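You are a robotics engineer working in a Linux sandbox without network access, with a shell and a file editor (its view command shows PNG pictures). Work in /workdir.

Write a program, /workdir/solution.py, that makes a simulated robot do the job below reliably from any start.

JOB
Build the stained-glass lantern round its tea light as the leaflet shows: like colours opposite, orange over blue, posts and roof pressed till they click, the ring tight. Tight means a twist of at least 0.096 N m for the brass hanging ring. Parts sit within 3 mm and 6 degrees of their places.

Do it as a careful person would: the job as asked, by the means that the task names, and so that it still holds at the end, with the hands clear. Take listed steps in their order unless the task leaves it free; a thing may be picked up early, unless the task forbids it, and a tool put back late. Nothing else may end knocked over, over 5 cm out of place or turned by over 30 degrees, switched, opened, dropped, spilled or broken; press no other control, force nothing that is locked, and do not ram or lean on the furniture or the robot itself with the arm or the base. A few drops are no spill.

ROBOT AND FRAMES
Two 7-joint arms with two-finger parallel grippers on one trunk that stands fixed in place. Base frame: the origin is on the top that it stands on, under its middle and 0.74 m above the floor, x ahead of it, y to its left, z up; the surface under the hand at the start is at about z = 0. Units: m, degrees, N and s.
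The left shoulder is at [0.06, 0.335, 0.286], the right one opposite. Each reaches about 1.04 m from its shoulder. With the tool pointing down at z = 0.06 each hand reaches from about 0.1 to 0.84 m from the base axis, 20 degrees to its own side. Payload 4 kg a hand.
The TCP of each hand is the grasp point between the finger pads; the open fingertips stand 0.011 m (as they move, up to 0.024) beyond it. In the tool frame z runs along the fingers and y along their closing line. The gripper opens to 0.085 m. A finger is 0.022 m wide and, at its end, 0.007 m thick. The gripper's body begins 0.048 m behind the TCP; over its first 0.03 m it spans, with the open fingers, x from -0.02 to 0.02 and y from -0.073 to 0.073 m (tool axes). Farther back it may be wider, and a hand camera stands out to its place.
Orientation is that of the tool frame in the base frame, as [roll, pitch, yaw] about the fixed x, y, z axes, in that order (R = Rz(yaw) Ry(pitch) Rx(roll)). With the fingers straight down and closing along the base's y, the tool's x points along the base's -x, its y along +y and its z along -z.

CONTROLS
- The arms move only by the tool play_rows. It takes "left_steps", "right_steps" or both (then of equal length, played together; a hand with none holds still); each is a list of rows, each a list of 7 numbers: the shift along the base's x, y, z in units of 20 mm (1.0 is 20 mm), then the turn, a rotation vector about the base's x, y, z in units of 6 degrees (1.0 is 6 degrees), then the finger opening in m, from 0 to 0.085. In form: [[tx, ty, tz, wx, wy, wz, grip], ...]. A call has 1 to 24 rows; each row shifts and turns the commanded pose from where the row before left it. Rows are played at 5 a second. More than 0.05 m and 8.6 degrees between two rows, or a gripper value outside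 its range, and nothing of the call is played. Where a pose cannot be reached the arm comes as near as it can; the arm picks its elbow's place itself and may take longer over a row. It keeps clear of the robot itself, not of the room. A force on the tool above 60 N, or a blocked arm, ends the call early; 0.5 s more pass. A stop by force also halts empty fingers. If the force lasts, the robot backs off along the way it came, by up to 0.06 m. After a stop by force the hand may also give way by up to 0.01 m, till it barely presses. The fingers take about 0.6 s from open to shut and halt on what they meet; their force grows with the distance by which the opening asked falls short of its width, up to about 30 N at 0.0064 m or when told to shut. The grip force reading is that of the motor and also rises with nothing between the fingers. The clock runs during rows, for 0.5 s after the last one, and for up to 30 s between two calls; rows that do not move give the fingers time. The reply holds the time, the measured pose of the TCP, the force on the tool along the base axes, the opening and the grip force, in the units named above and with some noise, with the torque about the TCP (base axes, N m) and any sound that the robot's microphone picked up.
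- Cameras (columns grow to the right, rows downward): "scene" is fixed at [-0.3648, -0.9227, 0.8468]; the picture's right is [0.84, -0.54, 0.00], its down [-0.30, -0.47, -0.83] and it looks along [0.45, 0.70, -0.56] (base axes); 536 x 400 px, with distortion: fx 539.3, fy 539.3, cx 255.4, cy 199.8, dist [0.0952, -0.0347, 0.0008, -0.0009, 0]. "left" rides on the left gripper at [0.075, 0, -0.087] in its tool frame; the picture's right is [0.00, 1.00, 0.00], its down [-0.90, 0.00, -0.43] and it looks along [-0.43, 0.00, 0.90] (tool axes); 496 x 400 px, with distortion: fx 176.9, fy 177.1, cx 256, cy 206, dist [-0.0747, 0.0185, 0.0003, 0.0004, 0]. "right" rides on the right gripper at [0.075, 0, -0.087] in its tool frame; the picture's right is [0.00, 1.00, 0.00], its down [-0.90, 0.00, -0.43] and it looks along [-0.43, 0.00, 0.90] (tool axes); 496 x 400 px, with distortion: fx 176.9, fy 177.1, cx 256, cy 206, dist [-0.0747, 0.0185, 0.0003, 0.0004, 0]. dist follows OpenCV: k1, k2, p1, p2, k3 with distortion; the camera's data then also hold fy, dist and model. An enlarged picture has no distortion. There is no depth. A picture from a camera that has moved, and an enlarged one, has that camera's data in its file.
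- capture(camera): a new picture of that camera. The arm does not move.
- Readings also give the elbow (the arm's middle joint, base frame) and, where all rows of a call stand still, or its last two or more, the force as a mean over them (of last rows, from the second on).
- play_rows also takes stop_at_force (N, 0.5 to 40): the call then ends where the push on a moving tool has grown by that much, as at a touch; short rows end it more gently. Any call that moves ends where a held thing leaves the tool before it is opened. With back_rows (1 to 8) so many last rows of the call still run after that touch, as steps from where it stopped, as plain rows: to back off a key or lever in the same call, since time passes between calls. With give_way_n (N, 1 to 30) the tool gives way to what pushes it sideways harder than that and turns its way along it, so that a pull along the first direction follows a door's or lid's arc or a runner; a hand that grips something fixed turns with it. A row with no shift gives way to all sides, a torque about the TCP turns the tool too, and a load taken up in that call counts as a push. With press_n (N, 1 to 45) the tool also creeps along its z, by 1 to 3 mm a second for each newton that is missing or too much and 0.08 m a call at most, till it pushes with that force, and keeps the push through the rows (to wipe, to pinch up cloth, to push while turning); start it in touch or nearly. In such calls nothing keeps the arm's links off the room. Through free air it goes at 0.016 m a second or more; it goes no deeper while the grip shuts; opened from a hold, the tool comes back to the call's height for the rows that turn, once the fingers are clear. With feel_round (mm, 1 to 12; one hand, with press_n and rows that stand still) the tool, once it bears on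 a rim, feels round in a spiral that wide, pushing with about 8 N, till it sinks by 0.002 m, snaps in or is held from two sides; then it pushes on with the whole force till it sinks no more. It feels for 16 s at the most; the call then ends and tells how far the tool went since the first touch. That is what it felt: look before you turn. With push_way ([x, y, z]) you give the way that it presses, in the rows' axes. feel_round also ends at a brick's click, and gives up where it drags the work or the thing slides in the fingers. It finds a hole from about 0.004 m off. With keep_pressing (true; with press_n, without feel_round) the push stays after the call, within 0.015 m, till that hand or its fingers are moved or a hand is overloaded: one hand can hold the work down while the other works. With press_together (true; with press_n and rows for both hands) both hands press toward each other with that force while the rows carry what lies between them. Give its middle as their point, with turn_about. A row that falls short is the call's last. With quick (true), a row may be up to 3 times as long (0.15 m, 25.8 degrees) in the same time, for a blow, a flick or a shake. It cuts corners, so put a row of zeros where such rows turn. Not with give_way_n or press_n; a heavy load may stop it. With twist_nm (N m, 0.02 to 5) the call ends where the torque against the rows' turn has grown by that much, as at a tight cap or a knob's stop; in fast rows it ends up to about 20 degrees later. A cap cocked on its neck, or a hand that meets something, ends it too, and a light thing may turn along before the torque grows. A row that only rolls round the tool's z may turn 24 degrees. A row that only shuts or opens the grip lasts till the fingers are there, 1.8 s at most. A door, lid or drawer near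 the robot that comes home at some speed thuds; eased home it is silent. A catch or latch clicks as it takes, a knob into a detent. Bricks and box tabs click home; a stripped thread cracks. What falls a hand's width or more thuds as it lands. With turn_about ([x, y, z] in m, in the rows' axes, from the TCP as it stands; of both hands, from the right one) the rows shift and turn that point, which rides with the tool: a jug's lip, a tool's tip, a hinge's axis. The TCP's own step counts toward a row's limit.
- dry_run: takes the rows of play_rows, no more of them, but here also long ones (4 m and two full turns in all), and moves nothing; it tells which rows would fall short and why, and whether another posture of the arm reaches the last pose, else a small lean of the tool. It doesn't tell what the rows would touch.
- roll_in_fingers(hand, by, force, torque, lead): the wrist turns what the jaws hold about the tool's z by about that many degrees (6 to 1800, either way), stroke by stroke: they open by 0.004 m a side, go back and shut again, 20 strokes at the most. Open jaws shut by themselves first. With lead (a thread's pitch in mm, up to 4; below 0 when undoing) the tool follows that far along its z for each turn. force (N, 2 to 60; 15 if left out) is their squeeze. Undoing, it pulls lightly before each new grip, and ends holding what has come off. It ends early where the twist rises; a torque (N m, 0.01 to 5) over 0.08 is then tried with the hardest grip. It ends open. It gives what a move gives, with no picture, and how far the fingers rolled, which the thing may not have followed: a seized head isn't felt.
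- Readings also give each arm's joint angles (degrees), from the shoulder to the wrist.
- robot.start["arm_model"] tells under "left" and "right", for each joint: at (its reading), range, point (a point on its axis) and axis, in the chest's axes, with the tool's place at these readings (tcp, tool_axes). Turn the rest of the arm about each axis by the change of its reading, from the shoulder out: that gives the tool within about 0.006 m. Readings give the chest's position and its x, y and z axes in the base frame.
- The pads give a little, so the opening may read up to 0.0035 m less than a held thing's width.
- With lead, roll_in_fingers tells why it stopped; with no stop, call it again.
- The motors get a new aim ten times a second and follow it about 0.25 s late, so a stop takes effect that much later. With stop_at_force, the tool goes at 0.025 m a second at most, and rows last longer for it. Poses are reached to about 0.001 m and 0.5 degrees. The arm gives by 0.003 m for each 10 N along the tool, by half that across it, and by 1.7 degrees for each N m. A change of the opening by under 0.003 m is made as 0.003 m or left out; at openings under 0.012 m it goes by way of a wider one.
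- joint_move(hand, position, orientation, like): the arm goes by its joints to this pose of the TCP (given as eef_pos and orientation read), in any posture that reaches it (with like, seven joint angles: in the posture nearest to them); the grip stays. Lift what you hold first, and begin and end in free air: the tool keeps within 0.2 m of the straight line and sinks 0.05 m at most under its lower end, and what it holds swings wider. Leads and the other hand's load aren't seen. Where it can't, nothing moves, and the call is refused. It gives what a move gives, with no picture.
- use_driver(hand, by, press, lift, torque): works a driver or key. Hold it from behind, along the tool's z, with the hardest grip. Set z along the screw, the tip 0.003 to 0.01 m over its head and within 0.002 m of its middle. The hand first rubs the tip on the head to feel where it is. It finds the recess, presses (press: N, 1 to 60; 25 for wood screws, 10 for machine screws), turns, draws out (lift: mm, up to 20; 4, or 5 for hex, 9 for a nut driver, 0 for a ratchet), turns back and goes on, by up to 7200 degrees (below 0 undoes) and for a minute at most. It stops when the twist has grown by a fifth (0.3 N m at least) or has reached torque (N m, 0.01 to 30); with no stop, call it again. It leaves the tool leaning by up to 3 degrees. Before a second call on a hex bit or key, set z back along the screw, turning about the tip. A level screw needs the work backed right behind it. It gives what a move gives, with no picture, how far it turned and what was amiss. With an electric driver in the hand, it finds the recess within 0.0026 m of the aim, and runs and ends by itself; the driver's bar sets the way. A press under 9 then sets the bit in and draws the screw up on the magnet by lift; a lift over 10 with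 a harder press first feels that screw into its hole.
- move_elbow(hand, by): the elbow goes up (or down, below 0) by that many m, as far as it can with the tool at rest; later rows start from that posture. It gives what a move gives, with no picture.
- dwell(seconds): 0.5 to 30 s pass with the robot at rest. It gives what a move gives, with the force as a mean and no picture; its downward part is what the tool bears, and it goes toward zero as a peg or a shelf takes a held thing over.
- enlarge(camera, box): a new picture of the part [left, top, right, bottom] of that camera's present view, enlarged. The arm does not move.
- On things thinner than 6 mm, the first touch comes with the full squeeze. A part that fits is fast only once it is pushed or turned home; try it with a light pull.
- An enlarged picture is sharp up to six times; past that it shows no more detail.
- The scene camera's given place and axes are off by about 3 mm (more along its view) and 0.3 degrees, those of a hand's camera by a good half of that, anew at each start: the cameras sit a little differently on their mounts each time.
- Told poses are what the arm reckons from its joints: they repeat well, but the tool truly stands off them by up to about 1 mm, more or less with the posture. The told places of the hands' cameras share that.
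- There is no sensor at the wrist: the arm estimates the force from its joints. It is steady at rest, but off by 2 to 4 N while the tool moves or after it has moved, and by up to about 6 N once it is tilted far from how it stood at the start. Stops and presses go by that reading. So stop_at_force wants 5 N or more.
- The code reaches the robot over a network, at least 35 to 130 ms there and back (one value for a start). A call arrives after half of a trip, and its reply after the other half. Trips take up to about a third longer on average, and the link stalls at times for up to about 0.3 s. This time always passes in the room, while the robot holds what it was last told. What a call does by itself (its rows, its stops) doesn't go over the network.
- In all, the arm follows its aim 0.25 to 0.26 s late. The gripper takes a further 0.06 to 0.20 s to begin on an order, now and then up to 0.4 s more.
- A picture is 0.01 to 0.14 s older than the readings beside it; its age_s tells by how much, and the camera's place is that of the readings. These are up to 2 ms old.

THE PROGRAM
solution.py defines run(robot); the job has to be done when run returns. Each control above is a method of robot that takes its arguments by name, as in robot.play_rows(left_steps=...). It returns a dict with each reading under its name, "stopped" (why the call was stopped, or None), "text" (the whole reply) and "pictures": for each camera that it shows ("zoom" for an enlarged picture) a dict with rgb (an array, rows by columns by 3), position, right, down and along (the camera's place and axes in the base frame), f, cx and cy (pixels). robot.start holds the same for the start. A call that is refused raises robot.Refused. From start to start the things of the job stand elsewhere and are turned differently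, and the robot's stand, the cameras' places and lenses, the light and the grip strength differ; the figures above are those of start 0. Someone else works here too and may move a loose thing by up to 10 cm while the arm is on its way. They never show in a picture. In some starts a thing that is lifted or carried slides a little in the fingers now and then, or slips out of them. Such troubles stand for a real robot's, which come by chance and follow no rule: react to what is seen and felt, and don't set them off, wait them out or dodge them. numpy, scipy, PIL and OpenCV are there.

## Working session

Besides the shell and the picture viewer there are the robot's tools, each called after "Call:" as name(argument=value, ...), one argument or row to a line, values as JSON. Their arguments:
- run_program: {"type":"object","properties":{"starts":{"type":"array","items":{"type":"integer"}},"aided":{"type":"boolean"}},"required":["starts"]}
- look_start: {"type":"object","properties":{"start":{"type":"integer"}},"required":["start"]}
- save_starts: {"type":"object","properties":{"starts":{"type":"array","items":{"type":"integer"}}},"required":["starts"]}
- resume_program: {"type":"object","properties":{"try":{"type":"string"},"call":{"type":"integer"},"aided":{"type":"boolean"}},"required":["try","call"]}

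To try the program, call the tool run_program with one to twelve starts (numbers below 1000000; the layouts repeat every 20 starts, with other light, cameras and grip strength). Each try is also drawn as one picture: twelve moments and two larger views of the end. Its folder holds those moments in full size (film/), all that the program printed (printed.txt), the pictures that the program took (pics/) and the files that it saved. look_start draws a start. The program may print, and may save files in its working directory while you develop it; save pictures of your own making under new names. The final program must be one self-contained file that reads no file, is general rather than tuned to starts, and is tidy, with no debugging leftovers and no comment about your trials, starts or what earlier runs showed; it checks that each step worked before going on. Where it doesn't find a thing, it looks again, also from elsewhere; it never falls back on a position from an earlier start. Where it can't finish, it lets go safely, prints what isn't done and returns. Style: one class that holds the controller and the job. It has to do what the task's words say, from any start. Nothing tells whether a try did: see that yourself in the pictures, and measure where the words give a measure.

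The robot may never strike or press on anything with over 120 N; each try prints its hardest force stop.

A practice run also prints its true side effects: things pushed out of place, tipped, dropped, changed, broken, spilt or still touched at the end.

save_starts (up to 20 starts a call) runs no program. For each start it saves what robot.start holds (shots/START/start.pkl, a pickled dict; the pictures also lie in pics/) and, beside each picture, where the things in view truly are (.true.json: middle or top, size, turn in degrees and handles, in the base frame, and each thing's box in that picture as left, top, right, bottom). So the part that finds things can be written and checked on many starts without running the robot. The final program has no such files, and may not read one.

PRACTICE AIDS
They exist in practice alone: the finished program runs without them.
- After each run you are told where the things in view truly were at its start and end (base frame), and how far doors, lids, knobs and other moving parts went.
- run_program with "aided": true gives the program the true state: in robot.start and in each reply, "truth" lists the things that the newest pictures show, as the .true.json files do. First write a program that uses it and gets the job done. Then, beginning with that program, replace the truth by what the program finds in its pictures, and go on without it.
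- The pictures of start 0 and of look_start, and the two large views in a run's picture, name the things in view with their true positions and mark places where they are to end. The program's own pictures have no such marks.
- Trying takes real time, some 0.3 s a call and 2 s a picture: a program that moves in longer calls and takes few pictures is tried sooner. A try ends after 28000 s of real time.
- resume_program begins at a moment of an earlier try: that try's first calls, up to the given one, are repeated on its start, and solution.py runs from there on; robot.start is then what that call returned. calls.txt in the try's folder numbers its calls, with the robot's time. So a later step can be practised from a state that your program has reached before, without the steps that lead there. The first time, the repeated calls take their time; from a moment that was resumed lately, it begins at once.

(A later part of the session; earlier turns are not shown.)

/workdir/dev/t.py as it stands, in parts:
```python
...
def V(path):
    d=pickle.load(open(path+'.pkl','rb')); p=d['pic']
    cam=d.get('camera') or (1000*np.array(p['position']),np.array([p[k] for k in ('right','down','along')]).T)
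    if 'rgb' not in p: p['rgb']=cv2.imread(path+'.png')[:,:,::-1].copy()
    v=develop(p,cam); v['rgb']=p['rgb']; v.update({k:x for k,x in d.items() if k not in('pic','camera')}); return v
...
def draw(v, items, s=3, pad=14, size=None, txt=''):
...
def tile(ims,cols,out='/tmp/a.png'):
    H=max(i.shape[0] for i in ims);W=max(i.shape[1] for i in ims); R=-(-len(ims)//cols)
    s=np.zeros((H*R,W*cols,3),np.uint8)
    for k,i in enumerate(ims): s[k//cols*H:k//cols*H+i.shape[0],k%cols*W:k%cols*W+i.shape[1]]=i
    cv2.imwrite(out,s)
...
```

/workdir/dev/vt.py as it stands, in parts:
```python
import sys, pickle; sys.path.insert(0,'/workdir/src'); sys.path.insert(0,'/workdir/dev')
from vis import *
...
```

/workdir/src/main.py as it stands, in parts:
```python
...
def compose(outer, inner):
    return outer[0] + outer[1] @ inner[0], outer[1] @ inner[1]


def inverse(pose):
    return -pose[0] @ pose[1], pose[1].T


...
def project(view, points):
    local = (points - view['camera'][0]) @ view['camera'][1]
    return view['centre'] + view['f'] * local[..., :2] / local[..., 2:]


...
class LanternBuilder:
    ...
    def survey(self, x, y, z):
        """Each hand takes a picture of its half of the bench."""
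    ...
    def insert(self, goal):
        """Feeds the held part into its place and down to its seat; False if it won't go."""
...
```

View /workdir/runs/017_start4/film.png

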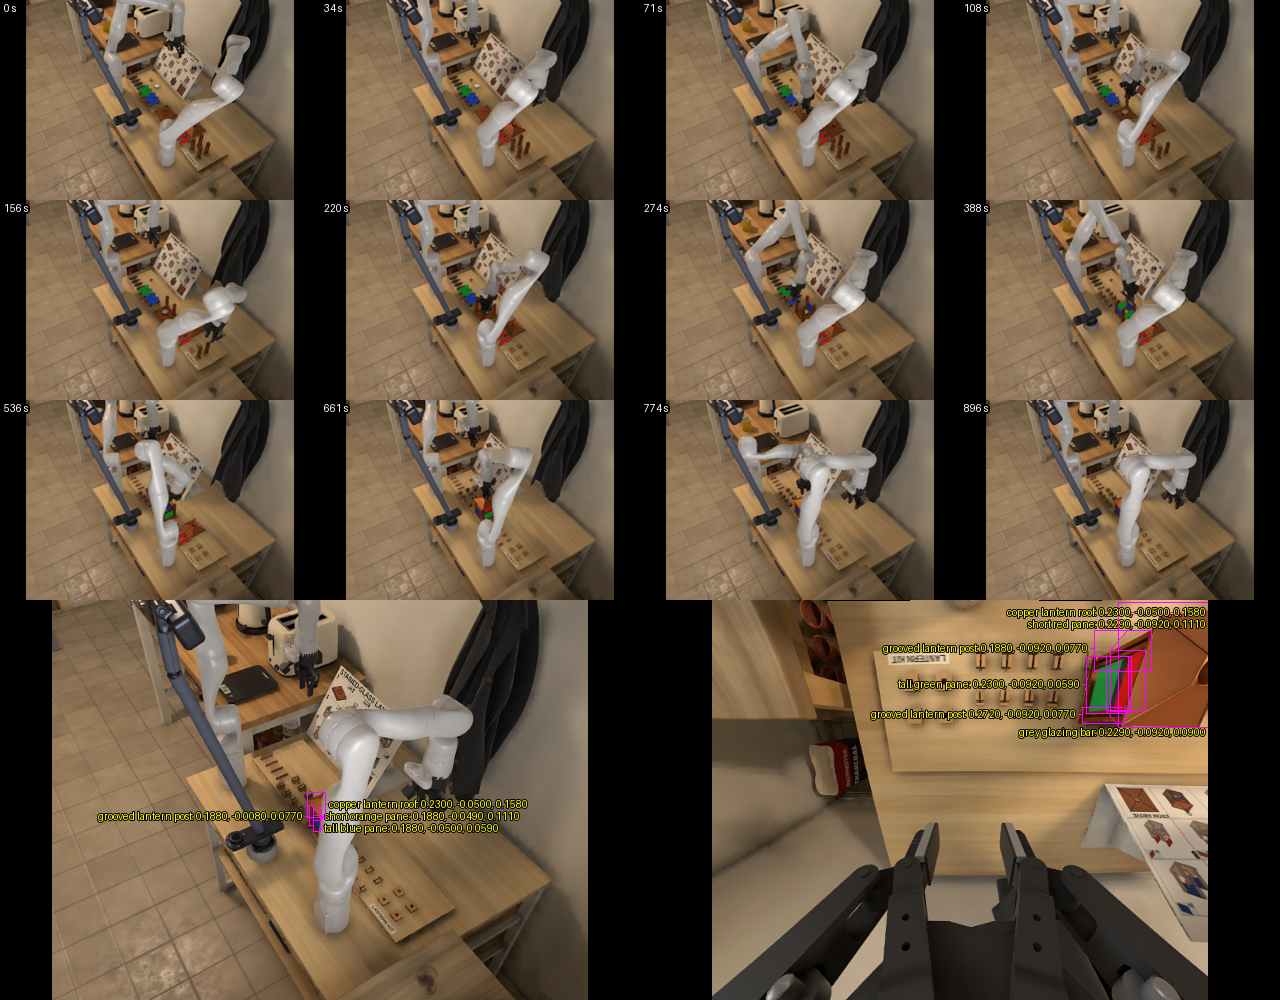

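```bash
cd /workdir; grep -E '#(9[6-9]|10[0-9]|11[0-3]) |p02[0-4]' runs/017_start2/log.txt | cut -c1-250; echo; grep -E '#(44[0-9]|45[0-6]) |p09[6-9]|p10[0-2]' runs/017_start7/log.txt | cut -c1-250;  echo; grep -E '#(12[2-9]|13[0-9]|14[0-9]|15[0-9]) |p02[7-9]|p03[0-2]' runs/017_start7/log.txt | cut -c1-230 | sed 's/J \[.*//'
```

```text
  M p020_01_sight q=0.64 at [230.14 -50.3   28.9 ] yaw 0.2 change [0.67 0.25 0.   0.   0.   0.  ]
  M p021_01_check_slide q=0.64 at [271.72  -8.33  50.79] yaw 0.1 change [ 0.   -0.11 -0.    0.    0.    0.  ]
  M p021_01_check_slide q=0.64 at [271.7   -8.33  50.81] yaw 0.1 change [ 0.   -0.12  5.02  0.    0.    0.  ]
    #96 t120.0 let_go/set_grip r n1 tcp [274.7  -7.9 127.1]  F[-0.5, -0.9, 0.9] Tz -0.17 op 32.3 J [  9  49 -62 101  29  64 100]
    #97 t121.8 let_go r n6 tcp [274.6  -8.4 168.3]  F[-1.7, 0.1, 1.3] Tz -0.41 op 32.3 J [  8  46 -65  98  26  69 102]
  M p022_01_in_place q=0.60 at [271.77  -8.04  21.9 ] yaw 0.2 change [-0.24  0.13  0.    0.    0.    0.  ]
    #99 t125.5 find/inspect/travel r n15 tcp [ 220.3 -364.   182.7]  F[-1.8, 0.2, 1.2] Tz -0.14 op 32.3 J [-70  39 -94 129  31  75 136]
  M p023_02_inspect q=0.62 at [ 217.17 -365.04   16.9 ] yaw -0.1 change [-1.2  -0.61  0.    0.    0.   -0.31]
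    #101 t130.7 find/inspect/travel r n2 tcp [ 220.  -365.   167.5]  F[-1.5, 1.1, 0.3] Tz 0.04 op 32.3 J [-69  40 -91 131  33  72 135]
  M p024_02_inspect q=0.62 at [ 217.04 -365.2    16.9 ] yaw -0.2 change [-0.12 -0.15  0.    0.    0.   -0.12]
    #103 t131.8 pick r n1 tcp [ 219.1 -365.3  167.6]  F[-1.3, 1.1, 1.5] Tz 0.0 op 32.3 J [-69  40 -91 131  33  72 135]
    #104 t134.2 pick r n9 tcp [ 219.2 -365.4  125.2]  F[-2.7, -0.7, -0.4] Tz -0.14 op 32.3 J [-63  44 -82 135  40  66 130]
    #105 t135.0 pick r n1 tcp [ 219.1 -365.5  122.1]  F[-1.1, 0.4, 1.7] Tz -0.06 op 32.3 J [-63  44 -82 135  40  65 130]
    #106 t136.0 pick/set_grip r n1 tcp [ 219.1 -365.5  122.1]  F[-1.2, 0.3, 1.7] Tz -0.06 op 16.0 J [-63  44 -82 135  40  65 130]
    #108 t137.7 pick r n5 tcp [ 219.2 -365.3  147.7] foot [ 216.89 -365.08   42.5 ] rot [ 0.1  -0.   -0.33] F[-1.5, 1.2, 1.5] Tz -0.25 op 16.0 J [-66  42 -87 133  36  69 133]
    #109 t138.8 place/sight/travel r n17 tcp [ 220.  -365.1  263.9] foot [ 218.42 -364.71  158.69] rot [ 0.19 -0.4  -0.36] F[-1.2, -1.4, 0.9] Tz -0.4 op 0.0 J [ -81   35 -108  119   23   89  141]
  !! #109 t138.8 step 2 mount_part/place/sight/travel heard=None clicks=1 stopped=stopped in row 4 (right hand): the held thing left the tool; the commanded pose is now the measured one
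  !! #109 step 2 sight -> False
    #110 t140.0 let_go/set_grip r n1 tcp [ 220.  -364.9  264.2]  F[-1.1, 0.1, 1.7] Tz -0.25 op 31.9 J [ -81   35 -108  119   23   89  141]
    #111 t141.8 let_go r n6 tcp [ 220.1 -365.5  305.1]  F[-0.7, -0.1, 0.1] Tz -0.27 op 31.9 J [ -84   34 -113  114   20   96  142]
    #112 t144.2 find/survey/travel r n9 tcp [ 361.5 -221.3  288.3]  F[-1.6, -0.7, 0.5] Tz -0.21 op 28.8 J [-27  41 -75  88  21  98 130]

  M p096_13_in_place q=0.73 at [271.67 -51.68  91.  ] yaw -90.1 change [ 2.55 -0.48  0.    0.    0.    0.  ]
    #440 t545.8 find/inspect/travel r n10 tcp [ 207.5 -166.9  182.8]  F[-0.4, 2.2, -0.6] Tz 0.29 op 16.1 J [-20  25 -68 123   9  60 125]
  M p097_14_inspect q=0.68 at [ 212.98 -164.33   15.  ] yaw 0.2 change [1.28 2.98 0.   0.   0.   1.52]
    #442 t547.5 find/inspect/travel r n4 tcp [ 209.4 -164.4   94.4]  F[-1.5, 0.6, -0.7] Tz 0.33 op 16.1 J [ -6  37 -55 130  22  44 116]
  M p098_14_inspect q=0.71 at [ 213.02 -165.1    15.  ] yaw -0.1 change [ 0.04 -0.77  0.    0.    0.   -0.3 ]
    #444 t548.4 pick r n1 tcp [ 209.6 -164.2   94.5]  F[-1.5, 0.5, -2.0] Tz 0.29 op 16.1 J [ -6  37 -55 130  22  44 117]
    #445 t550.2 pick r n6 tcp [ 209.1 -165.7   65.7]  F[-1.3, 0.2, 0.4] Tz 0.23 op 16.1 J [ -3  40 -50 131  26  39 114]
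    #446 t551.0 pick r n1 tcp [ 210.1 -164.9   62. ]  F[-0.6, 0.4, 1.0] Tz 0.22 op 16.1 J [ -3  41 -49 131  26  38 114]
    #447 t552.0 pick/set_grip r n1 tcp [ 210.  -164.5   62.1]  F[-1.0, 1.1, 0.8] Tz 0.27 op 3.1 J [ -2  40 -49 131  26  38 113]
  M p099_14_check_hold q=0.68 at [ 213.29 -164.73   15.  ] yaw -0.2 change [ 0.27 -0.06  0.    0.    0.    0.  ]
    #449 t553.8 pick r n5 tcp [ 209.2 -165.4   86.8] foot [ 212.49 -165.56   39.7 ] rot [-0.09 -0.   -0.27] F[-0.6, 0.0, -1.4] Tz 0.37 op 2.3 J [ -6  37 -53 130  23  43 115]
    #450 t558.2 place/sight/travel r n19 tcp [229.8 -90.8 202.4] foot [229.74 -94.26 155.31] rot [ -0.16  -0.16 -89.9 ] F[0.0, -0.2, 0.7] Tz 0.22 op 2.3 J [-30  -1 -65 133 -28  39  75]
  M p100_14_sight q=0.64 at [229.77 -49.22  29.  ] yaw -0.1 change [-0.38 -0.18  0.    0.    0.   -0.  ]
    #452 t559.5 place/insert r n2 tcp [187.6 -46.2 202.2] foot [187.62 -49.66 155.11] rot [ -0.08  -0.23 -89.83] F[-0.5, 0.0, 0.3] Tz 0.14 op 2.3 J [-24   0 -76 133 -22  34  55]
  M p101_14_check_slide q=0.35 at [186.71 -49.66 155.11] yaw -89.8 change [ 0.   -0.92 -0.    0.    0.    0.  ]
  M p101_14_check_slide q=0.36 at [186.74 -49.66 151.45] yaw -89.8 change [ 0.   -0.88  1.34  0.    0.    0.  ]
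    #454 t561.0 place/insert/line_up r n2 tcp [189.3 -45.3 186.8] foot [188.3  -48.67 139.71] rot [ -0.08  -0.08 -90.4 ] F[-0.5, 0.6, 0.6] Tz 0.14 op 0.0 J [-13   7 -71 134  -9  27  41]
  !! #454 t561.0 step 14 mount_part/place/insert/line_up heard=None clicks=4 stopped=stopped in row 2 (right hand): the held thing left the tool; the commanded pose is now the measured one
  !! #454 step 14 insert -> False
    #455 t562.0 let_go/set_grip r n1 tcp [189.3 -45.3 186.8]  F[-0.4, 0.6, 0.6] Tz 0.17 op 16.1 J [-13   7 -71 134  -9  27  41]
    #456 t563.4 let_go r n4 tcp [189.5 -44.8 214.5]  F[0.6, -0.2, 0.1] Tz 0.24 op 16.1 J [-25  -6 -72 131 -30  40  64]

  M p027_02_check_slide q=0.55 at [272.36 -92.01  51.29] yaw -0.0 change [ 0.   -0.04  0.    0.    0.    0.  ]
  M p027_02_check_slide q=0.57 at [272.35 -92.02  51.19] yaw -0.0 change [ 0.   -0.04  4.89  0.    0.    0.  ]
  M p028_02_in_place q=0.55 at [271.7 -91.5  22. ] yaw -0.0 change [-0.34  0.23  0.    0.    0.    0.  ]
  M p029_03_inspect q=0.64 at [ 273.5  -424.93   17.  ] yaw -0.4 change [-0.48 -1.35  0.    0.    0.   -0.36]
  M p030_03_inspect q=0.62 at [ 273.39 -424.88   17.  ] yaw -0.3 change [-0.12  0.05  0.    0.    0.    0.07]
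    #123 t160.9 pick r n1 tcp [ 275.9 -424.8  167.8]  F[-1.0, 0.5, -0.7] Tz 0.34 op 32.5 
    #124 t163.3 pick r n9 tcp [ 276.  -425.   125.1]  F[-1.9, 2.5, 0.7] Tz 0.36 op 32.5 
    #125 t164.1 pick r n1 tcp [ 276.2 -424.8  123.2]  F[-2.2, 1.1, -0.2] Tz 0.32 op 32.5 
    #126 t165.3 pick/set_grip r n1 tcp [ 276.2 -424.8  123.2]  F[-2.1, 1.2, 0.0] Tz 0.33 op 16.1 
  M p031_03_check_hold q=0.64 at [ 273.68 -424.72   17.  ] yaw -0.4 change [0.29 0.06 0.   0.   0.   0.  ]
    #128 t167.1 pick r n5 tcp [ 276.4 -424.9  147.8] foot [ 273.88 -424.82   41.6 ] rot [ 0.   0.  -0.4] F[-1.4, 1.3, -1.3] Tz 0.22 op 16.1 
    #129 t171.7 place/sight/travel r n20 tcp [231.9  -8.  157.3] foot [229.56  -8.12  51.1 ] rot [-0.09 -0.1   0.23] F[-1.2, 3.3, -1.0] Tz 0.4 op 16.1 
  M p032_03_sight q=0.69 at [229.36 -49.25  29.  ] yaw -0.0 change [-0.71  0.45  0.    0.    0.    0.  ]
    #131 t172.8 place/insert r n2 tcp [189.2  -7.3 156.9] foot [187.05  -7.42  50.69] rot [-0.09 -0.2   0.23] F[-1.3, 1.0, 0.7] Tz 0.33 op 16.1 
  !! #132 step 3 slide 1.6
    #133 t174.0 place/insert/line_up r n2 tcp [190.2  -7.7 143.5] foot [187.1   -7.27  35.67] rot [ 0.19  0.3  -0.26] F[-2.1, 0.7, -1.0] Tz 0.4 op 16.1 
    #134 t174.8 place/insert/line_up r n1 tcp [190.   -6.7 142.1] foot [187.65  -6.83  34.25] rot [-0.09 -0.1   0.23] F[-1.8, 0.9, -0.1] Tz 0.34 op 16.1 
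    #135 t175.6 place/insert/line_up r n1 tcp [189.5  -7.4 139.9] foot [187.15  -7.71  32.05] rot [-0.19 -0.1   0.26] F[-1.8, 1.2, 0.5] Tz 0.24 op 16.1 
    #136 t176.4 place/insert/line_up r n1 tcp [189.8  -7.2 138.7] foot [187.45  -7.51  30.85] rot [-0.19 -0.1   0.26] F[-1.0, -0.4, -0.1] Tz 0.23 op 16.1 
    #137 t178.0 place/insert/sink r n5 tcp [189.6  -6.3 134.7] foot [187.25  -6.61  26.85] rot [-0.19 -0.1   0.16] F[-0.2, 0.5, 0.6] Tz 0.21 op 16.1 
    #138 t179.0 place/insert/sink r n2 tcp [189.9  -6.5 129.6] foot [187.74  -6.81  21.74] rot [-0.19 -0.2   0.26] F[-0.9, 1.2, 4.3] Tz 0.32 op 16.1 
    #139 t179.8 place/secure/press r n1 tcp [189.9  -6.4 129.5] foot [187.55  -6.89  21.65] rot [-0.29 -0.1   0.19] F[-1.0, 0.7, 6.4] Tz 0.31 op 16.1 
    #140 t180.6 place/secure/press r n1 tcp [189.9  -6.2 129.4] foot [187.55  -6.87  21.55] rot [-0.38 -0.1   0.22] F[-1.1, -0.3, 11.7] Tz 0.31 op 16.1 
    #141 t181.4 place/secure/press r n1 tcp [190.   -6.  129.4] foot [187.65  -6.85  21.55] rot [-0.48 -0.1   0.25] F[-1.1, -0.8, 14.2] Tz 0.31 op 16.1 
    #142 t182.2 place/secure/press r n1 tcp [190.4  -6.8 128.5] foot [187.86  -6.94  20.65] rot [-0.1  -0.    0.33] F[-2.0, -1.7, 14.9] Tz 0.37 op 16.1 
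  !! #142 t182.2 step 3 mount_part/place/secure/press heard=snap clicks=3 stopped=None
    #143 t183.2 place/secure/press/ease_off r n1 tcp [190.3  -6.9 128.6] foot [187.76  -6.86  20.75] rot [-0.   0.   0.3] F[-0.9, 2.0, -2.2] Tz 0.39 op 16.1 
    #144 t184.4 let_go/set_grip r n1 tcp [190.1  -6.9 129.3]  F[-1.0, 0.6, 0.4] Tz 0.35 op 32.5 
  !! #144 t184.4 step 3 mount_part/let_go/set_grip heard=pop clicks=2 stopped=None
    #145 t186.2 let_go r n6 tcp [189.9  -6.8 170.4]  F[-2.0, 0.2, -0.1] Tz 0.15 op 32.5 
    #147 t187.8 reseat_posts/prod/travel r n4 tcp [187.6  -6.6 165.1]  F[-1.7, 1.9, 0.4] Tz 0.09 op 0.0 
    #148 t189.8 reseat_posts/prod r n6 tcp [187.8  -6.8 158.3]  F[-1.0, 0.4, 2.3] Tz 0.22 op 0.0 
    #149 t190.6 reseat_posts/prod/press r n1 tcp [187.3  -7.3 158.4]  F[-0.8, 0.6, 3.2] Tz 0.28 op 0.0 
    #150 t191.4 reseat_posts/prod/press r n1 tcp [187.6  -6.8 158.3]  F[-0.8, 0.5, 4.5] Tz 0.3 op 0.0 
    #151 t192.2 reseat_posts/prod/press r n1 tcp [187.2  -6.2 158. ]  F[0.2, 0.5, 9.2] Tz 0.26 op 0.0 
    #152 t193.0 reseat_posts/prod/press r n1 tcp [187.5  -6.  158. ]  F[-0.4, -0.2, 10.9] Tz 0.23 op 0.0 
    #153 t193.8 reseat_posts/prod/press r n1 tcp [188.   -6.6 157. ]  F[-1.9, -1.2, 12.1] Tz 0.36 op 0.0 
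  !! #153 t193.8 step 3 mount_part/reseat_posts/prod/press heard=snap clicks=3 stopped=None
    #154 t194.6 reseat_posts/prod/press/ease_off r n1 tcp [187.   -7.8 157. ]  F[-0.4, 1.3, -0.7] Tz 0.27 op 0.0 
  !! #154 t194.6 step 3 mount_part/reseat_posts/prod/press/ease_off heard=pop clicks=2 stopped=None
    #155 t195.4 reseat_posts/prod r n1 tcp [187.7  -6.9 167.6]  F[-1.4, 1.3, -0.7] Tz 0.12 op 0.0 
  !! #155 t195.4 step 3 mount_part/reseat_posts/prod heard=snap clicks=3 stopped=None
    #156 t199.4 find/inspect/travel r n16 tcp [ 224.4 -418.4  183.1]  F[-1.5, 1.2, 0.4] Tz 0.24 op 32.0 
    #158 t204.4 find/inspect/travel r n2 tcp [ 220.7 -424.5  167.2]  F[-1.3, 2.3, 1.0] Tz 0.32 op 32.0 
```

```bash
cd /workdir; python3 - <<'E'
import sys; sys.path.insert(0,'dev')
from t import *
ims=[]
for n in ['017_start7/p099_14_check_hold','017_start7/p101_14_check_slide','017_start7/p095_13_check_slide','017_start7/p031_03_check_hold','017_start7/p033_03_check_slide','017_start2/p025_02_check_hold']:
    v=V('runs/'+n)
    e,g,sp,f,q=v['fits'][0]
    ims.append(draw(v,[(e,g)],size=(440,500),txt=n,pad=120))
    print(n,g[0],[(t['name'],t['centre'],t['yaw'],t['tilt']) for t in v['truth'] if np.linalg.norm(1000*np.array(t['centre'][:2])-g[0][:2])<25])
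tile(ims,3)
v=V('runs/017_start7/p100_14_sight'); print(compose(v['tool'],inverse(v['hold']))[0],[(t['name'],t['centre'],t['yaw'],t['tilt']) for t in v['truth'] if 'orange' in t['name']])
E
```

```text
017_start7/p099_14_check_hold [ 213.02 -164.67   15.  ] [('short orange pane', [0.213, -0.165, 0.035], 0.0, 0)]
017_start7/p101_14_check_slide [187.62 -49.66 155.11] [('tall blue pane', [0.188, -0.05, 0.059], 89.0, 0), ('short orange pane', [0.19, -0.051, 0.158], -89.0, 6), ('grey glazing bar', [0.188, -0.05, 0.09], 89.0, 0)]
017_start7/p095_13_check_slide [272.16 -49.14 154.51] [('grey glazing bar', [0.272, -0.05, 0.09], 90.0, 0), ('tall blue pane', [0.272, -0.051, 0.059], 90.0, 0), ('short orange pane', [0.272, -0.05, 0.173], -90.0, 0)]
017_start7/p031_03_check_hold [ 273.39 -424.78   17.  ] [('grooved lantern post', [0.273, -0.425, 0.073], -90.0, 0)]
017_start7/p033_03_check_slide [187.05  -7.42  50.69] [('grooved lantern post', [0.187, -0.008, 0.105], -90.0, 0)]
017_start2/p025_02_check_hold [ 217.04 -365.31   16.9 ] [('grooved lantern post', [0.217, -0.365, 0.073], -90.0, 0)]
[229.74 -94.26 155.31] [('short orange pane', [0.232, -0.095, 0.158], -89.0, 6), ('short orange pane', [0.272, -0.051, 0.111], -90.0, 0)]
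```

View /tmp/a.png

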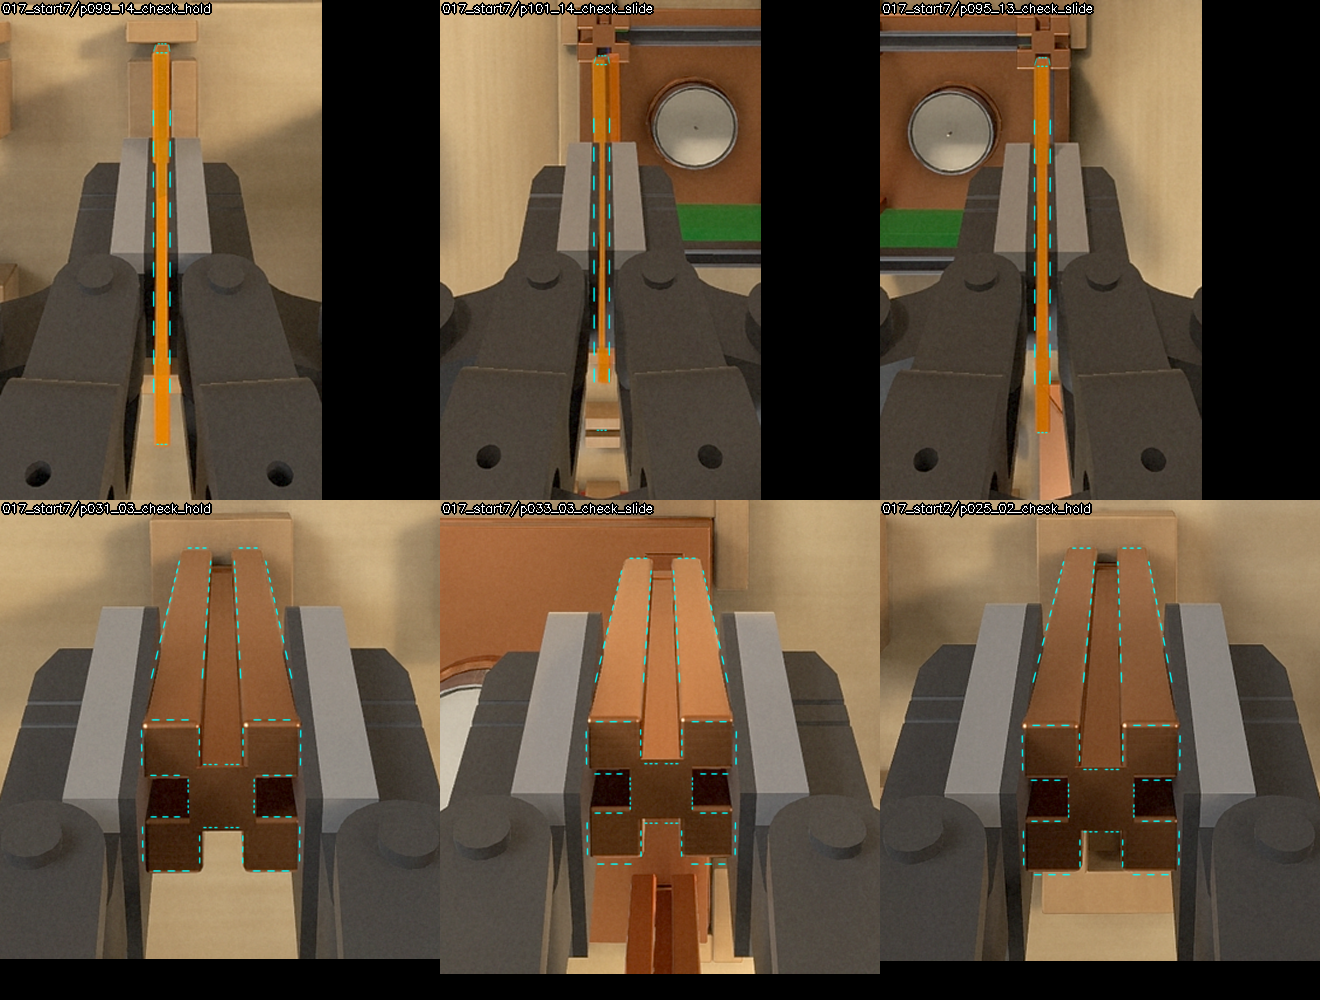

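```bash
cd /workdir; ls runs/017_start2/*survey*.png runs/017_start7/*survey*.png; python3 - <<'E'
import sys; sys.path.insert(0,'/workdir/dev')
from t import *
def top(v,z=15,s=1.3):
    xs=np.arange(560,40,-1/s); ys=np.arange(560,-560,-1/s)
    P=np.stack(np.broadcast_arrays(xs[:,None],ys[None,:],z),-1).astype(float)
    uv=project(v,P).astype(np.float32)
    return cv2.remap(v['rgb'],uv,None,cv2.INTER_CUBIC)
fs=sorted(glob.glob('runs/017_start2/*survey.png'))
def both(a,b):
    A,B=V(a[:-4]),V(b[:-4])
    if A['hand']!='left': A,B=B,A
    a,b=top(A),top(B); w=a.shape[1]//2
    im=np.hstack([a[:,:w],b[:,w:]])[:,:,::-1].copy()
    for x in range(100,560,100): cv2.putText(im,str(x),(2,int((560-x)*1.3)),0,0.5,(255,255,255),1)
    for y in range(-500,560,100): cv2.putText(im,str(y),(int((560-y)*1.3)-12,14),0,0.5,(255,255,255),1)
    return im
cv2.imwrite('/tmp/a.png',np.vstack([both(fs[0],fs[1]),both(fs[4],fs[5])]))
E
```

```text
runs/017_start2/p002_00_survey.png
runs/017_start2/p004_00_survey.png
runs/017_start2/p026_02_survey.png
runs/017_start2/p027_02_survey.png
runs/017_start2/p040_04_survey.png
runs/017_start2/p041_04_survey.png
runs/017_start2/p042_04_survey.png
runs/017_start2/p043_04_survey.png
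runs/017_start2/p045_04_survey.png
runs/017_start2/p046_04_survey.png
runs/017_start2/p047_04_survey.png
runs/017_start2/p048_04_survey.png
runs/017_start7/p002_00_survey.png
runs/017_start7/p004_00_survey.png
runs/017_start7/p102_14_survey.png
runs/017_start7/p103_14_survey.png
runs/017_start7/p104_14_survey.png
runs/017_start7/p105_14_survey.png
runs/017_start7/p106_14_survey.png
runs/017_start7/p107_14_survey.png
runs/017_start7/p108_14_survey.png
runs/017_start7/p109_14_survey.png
```

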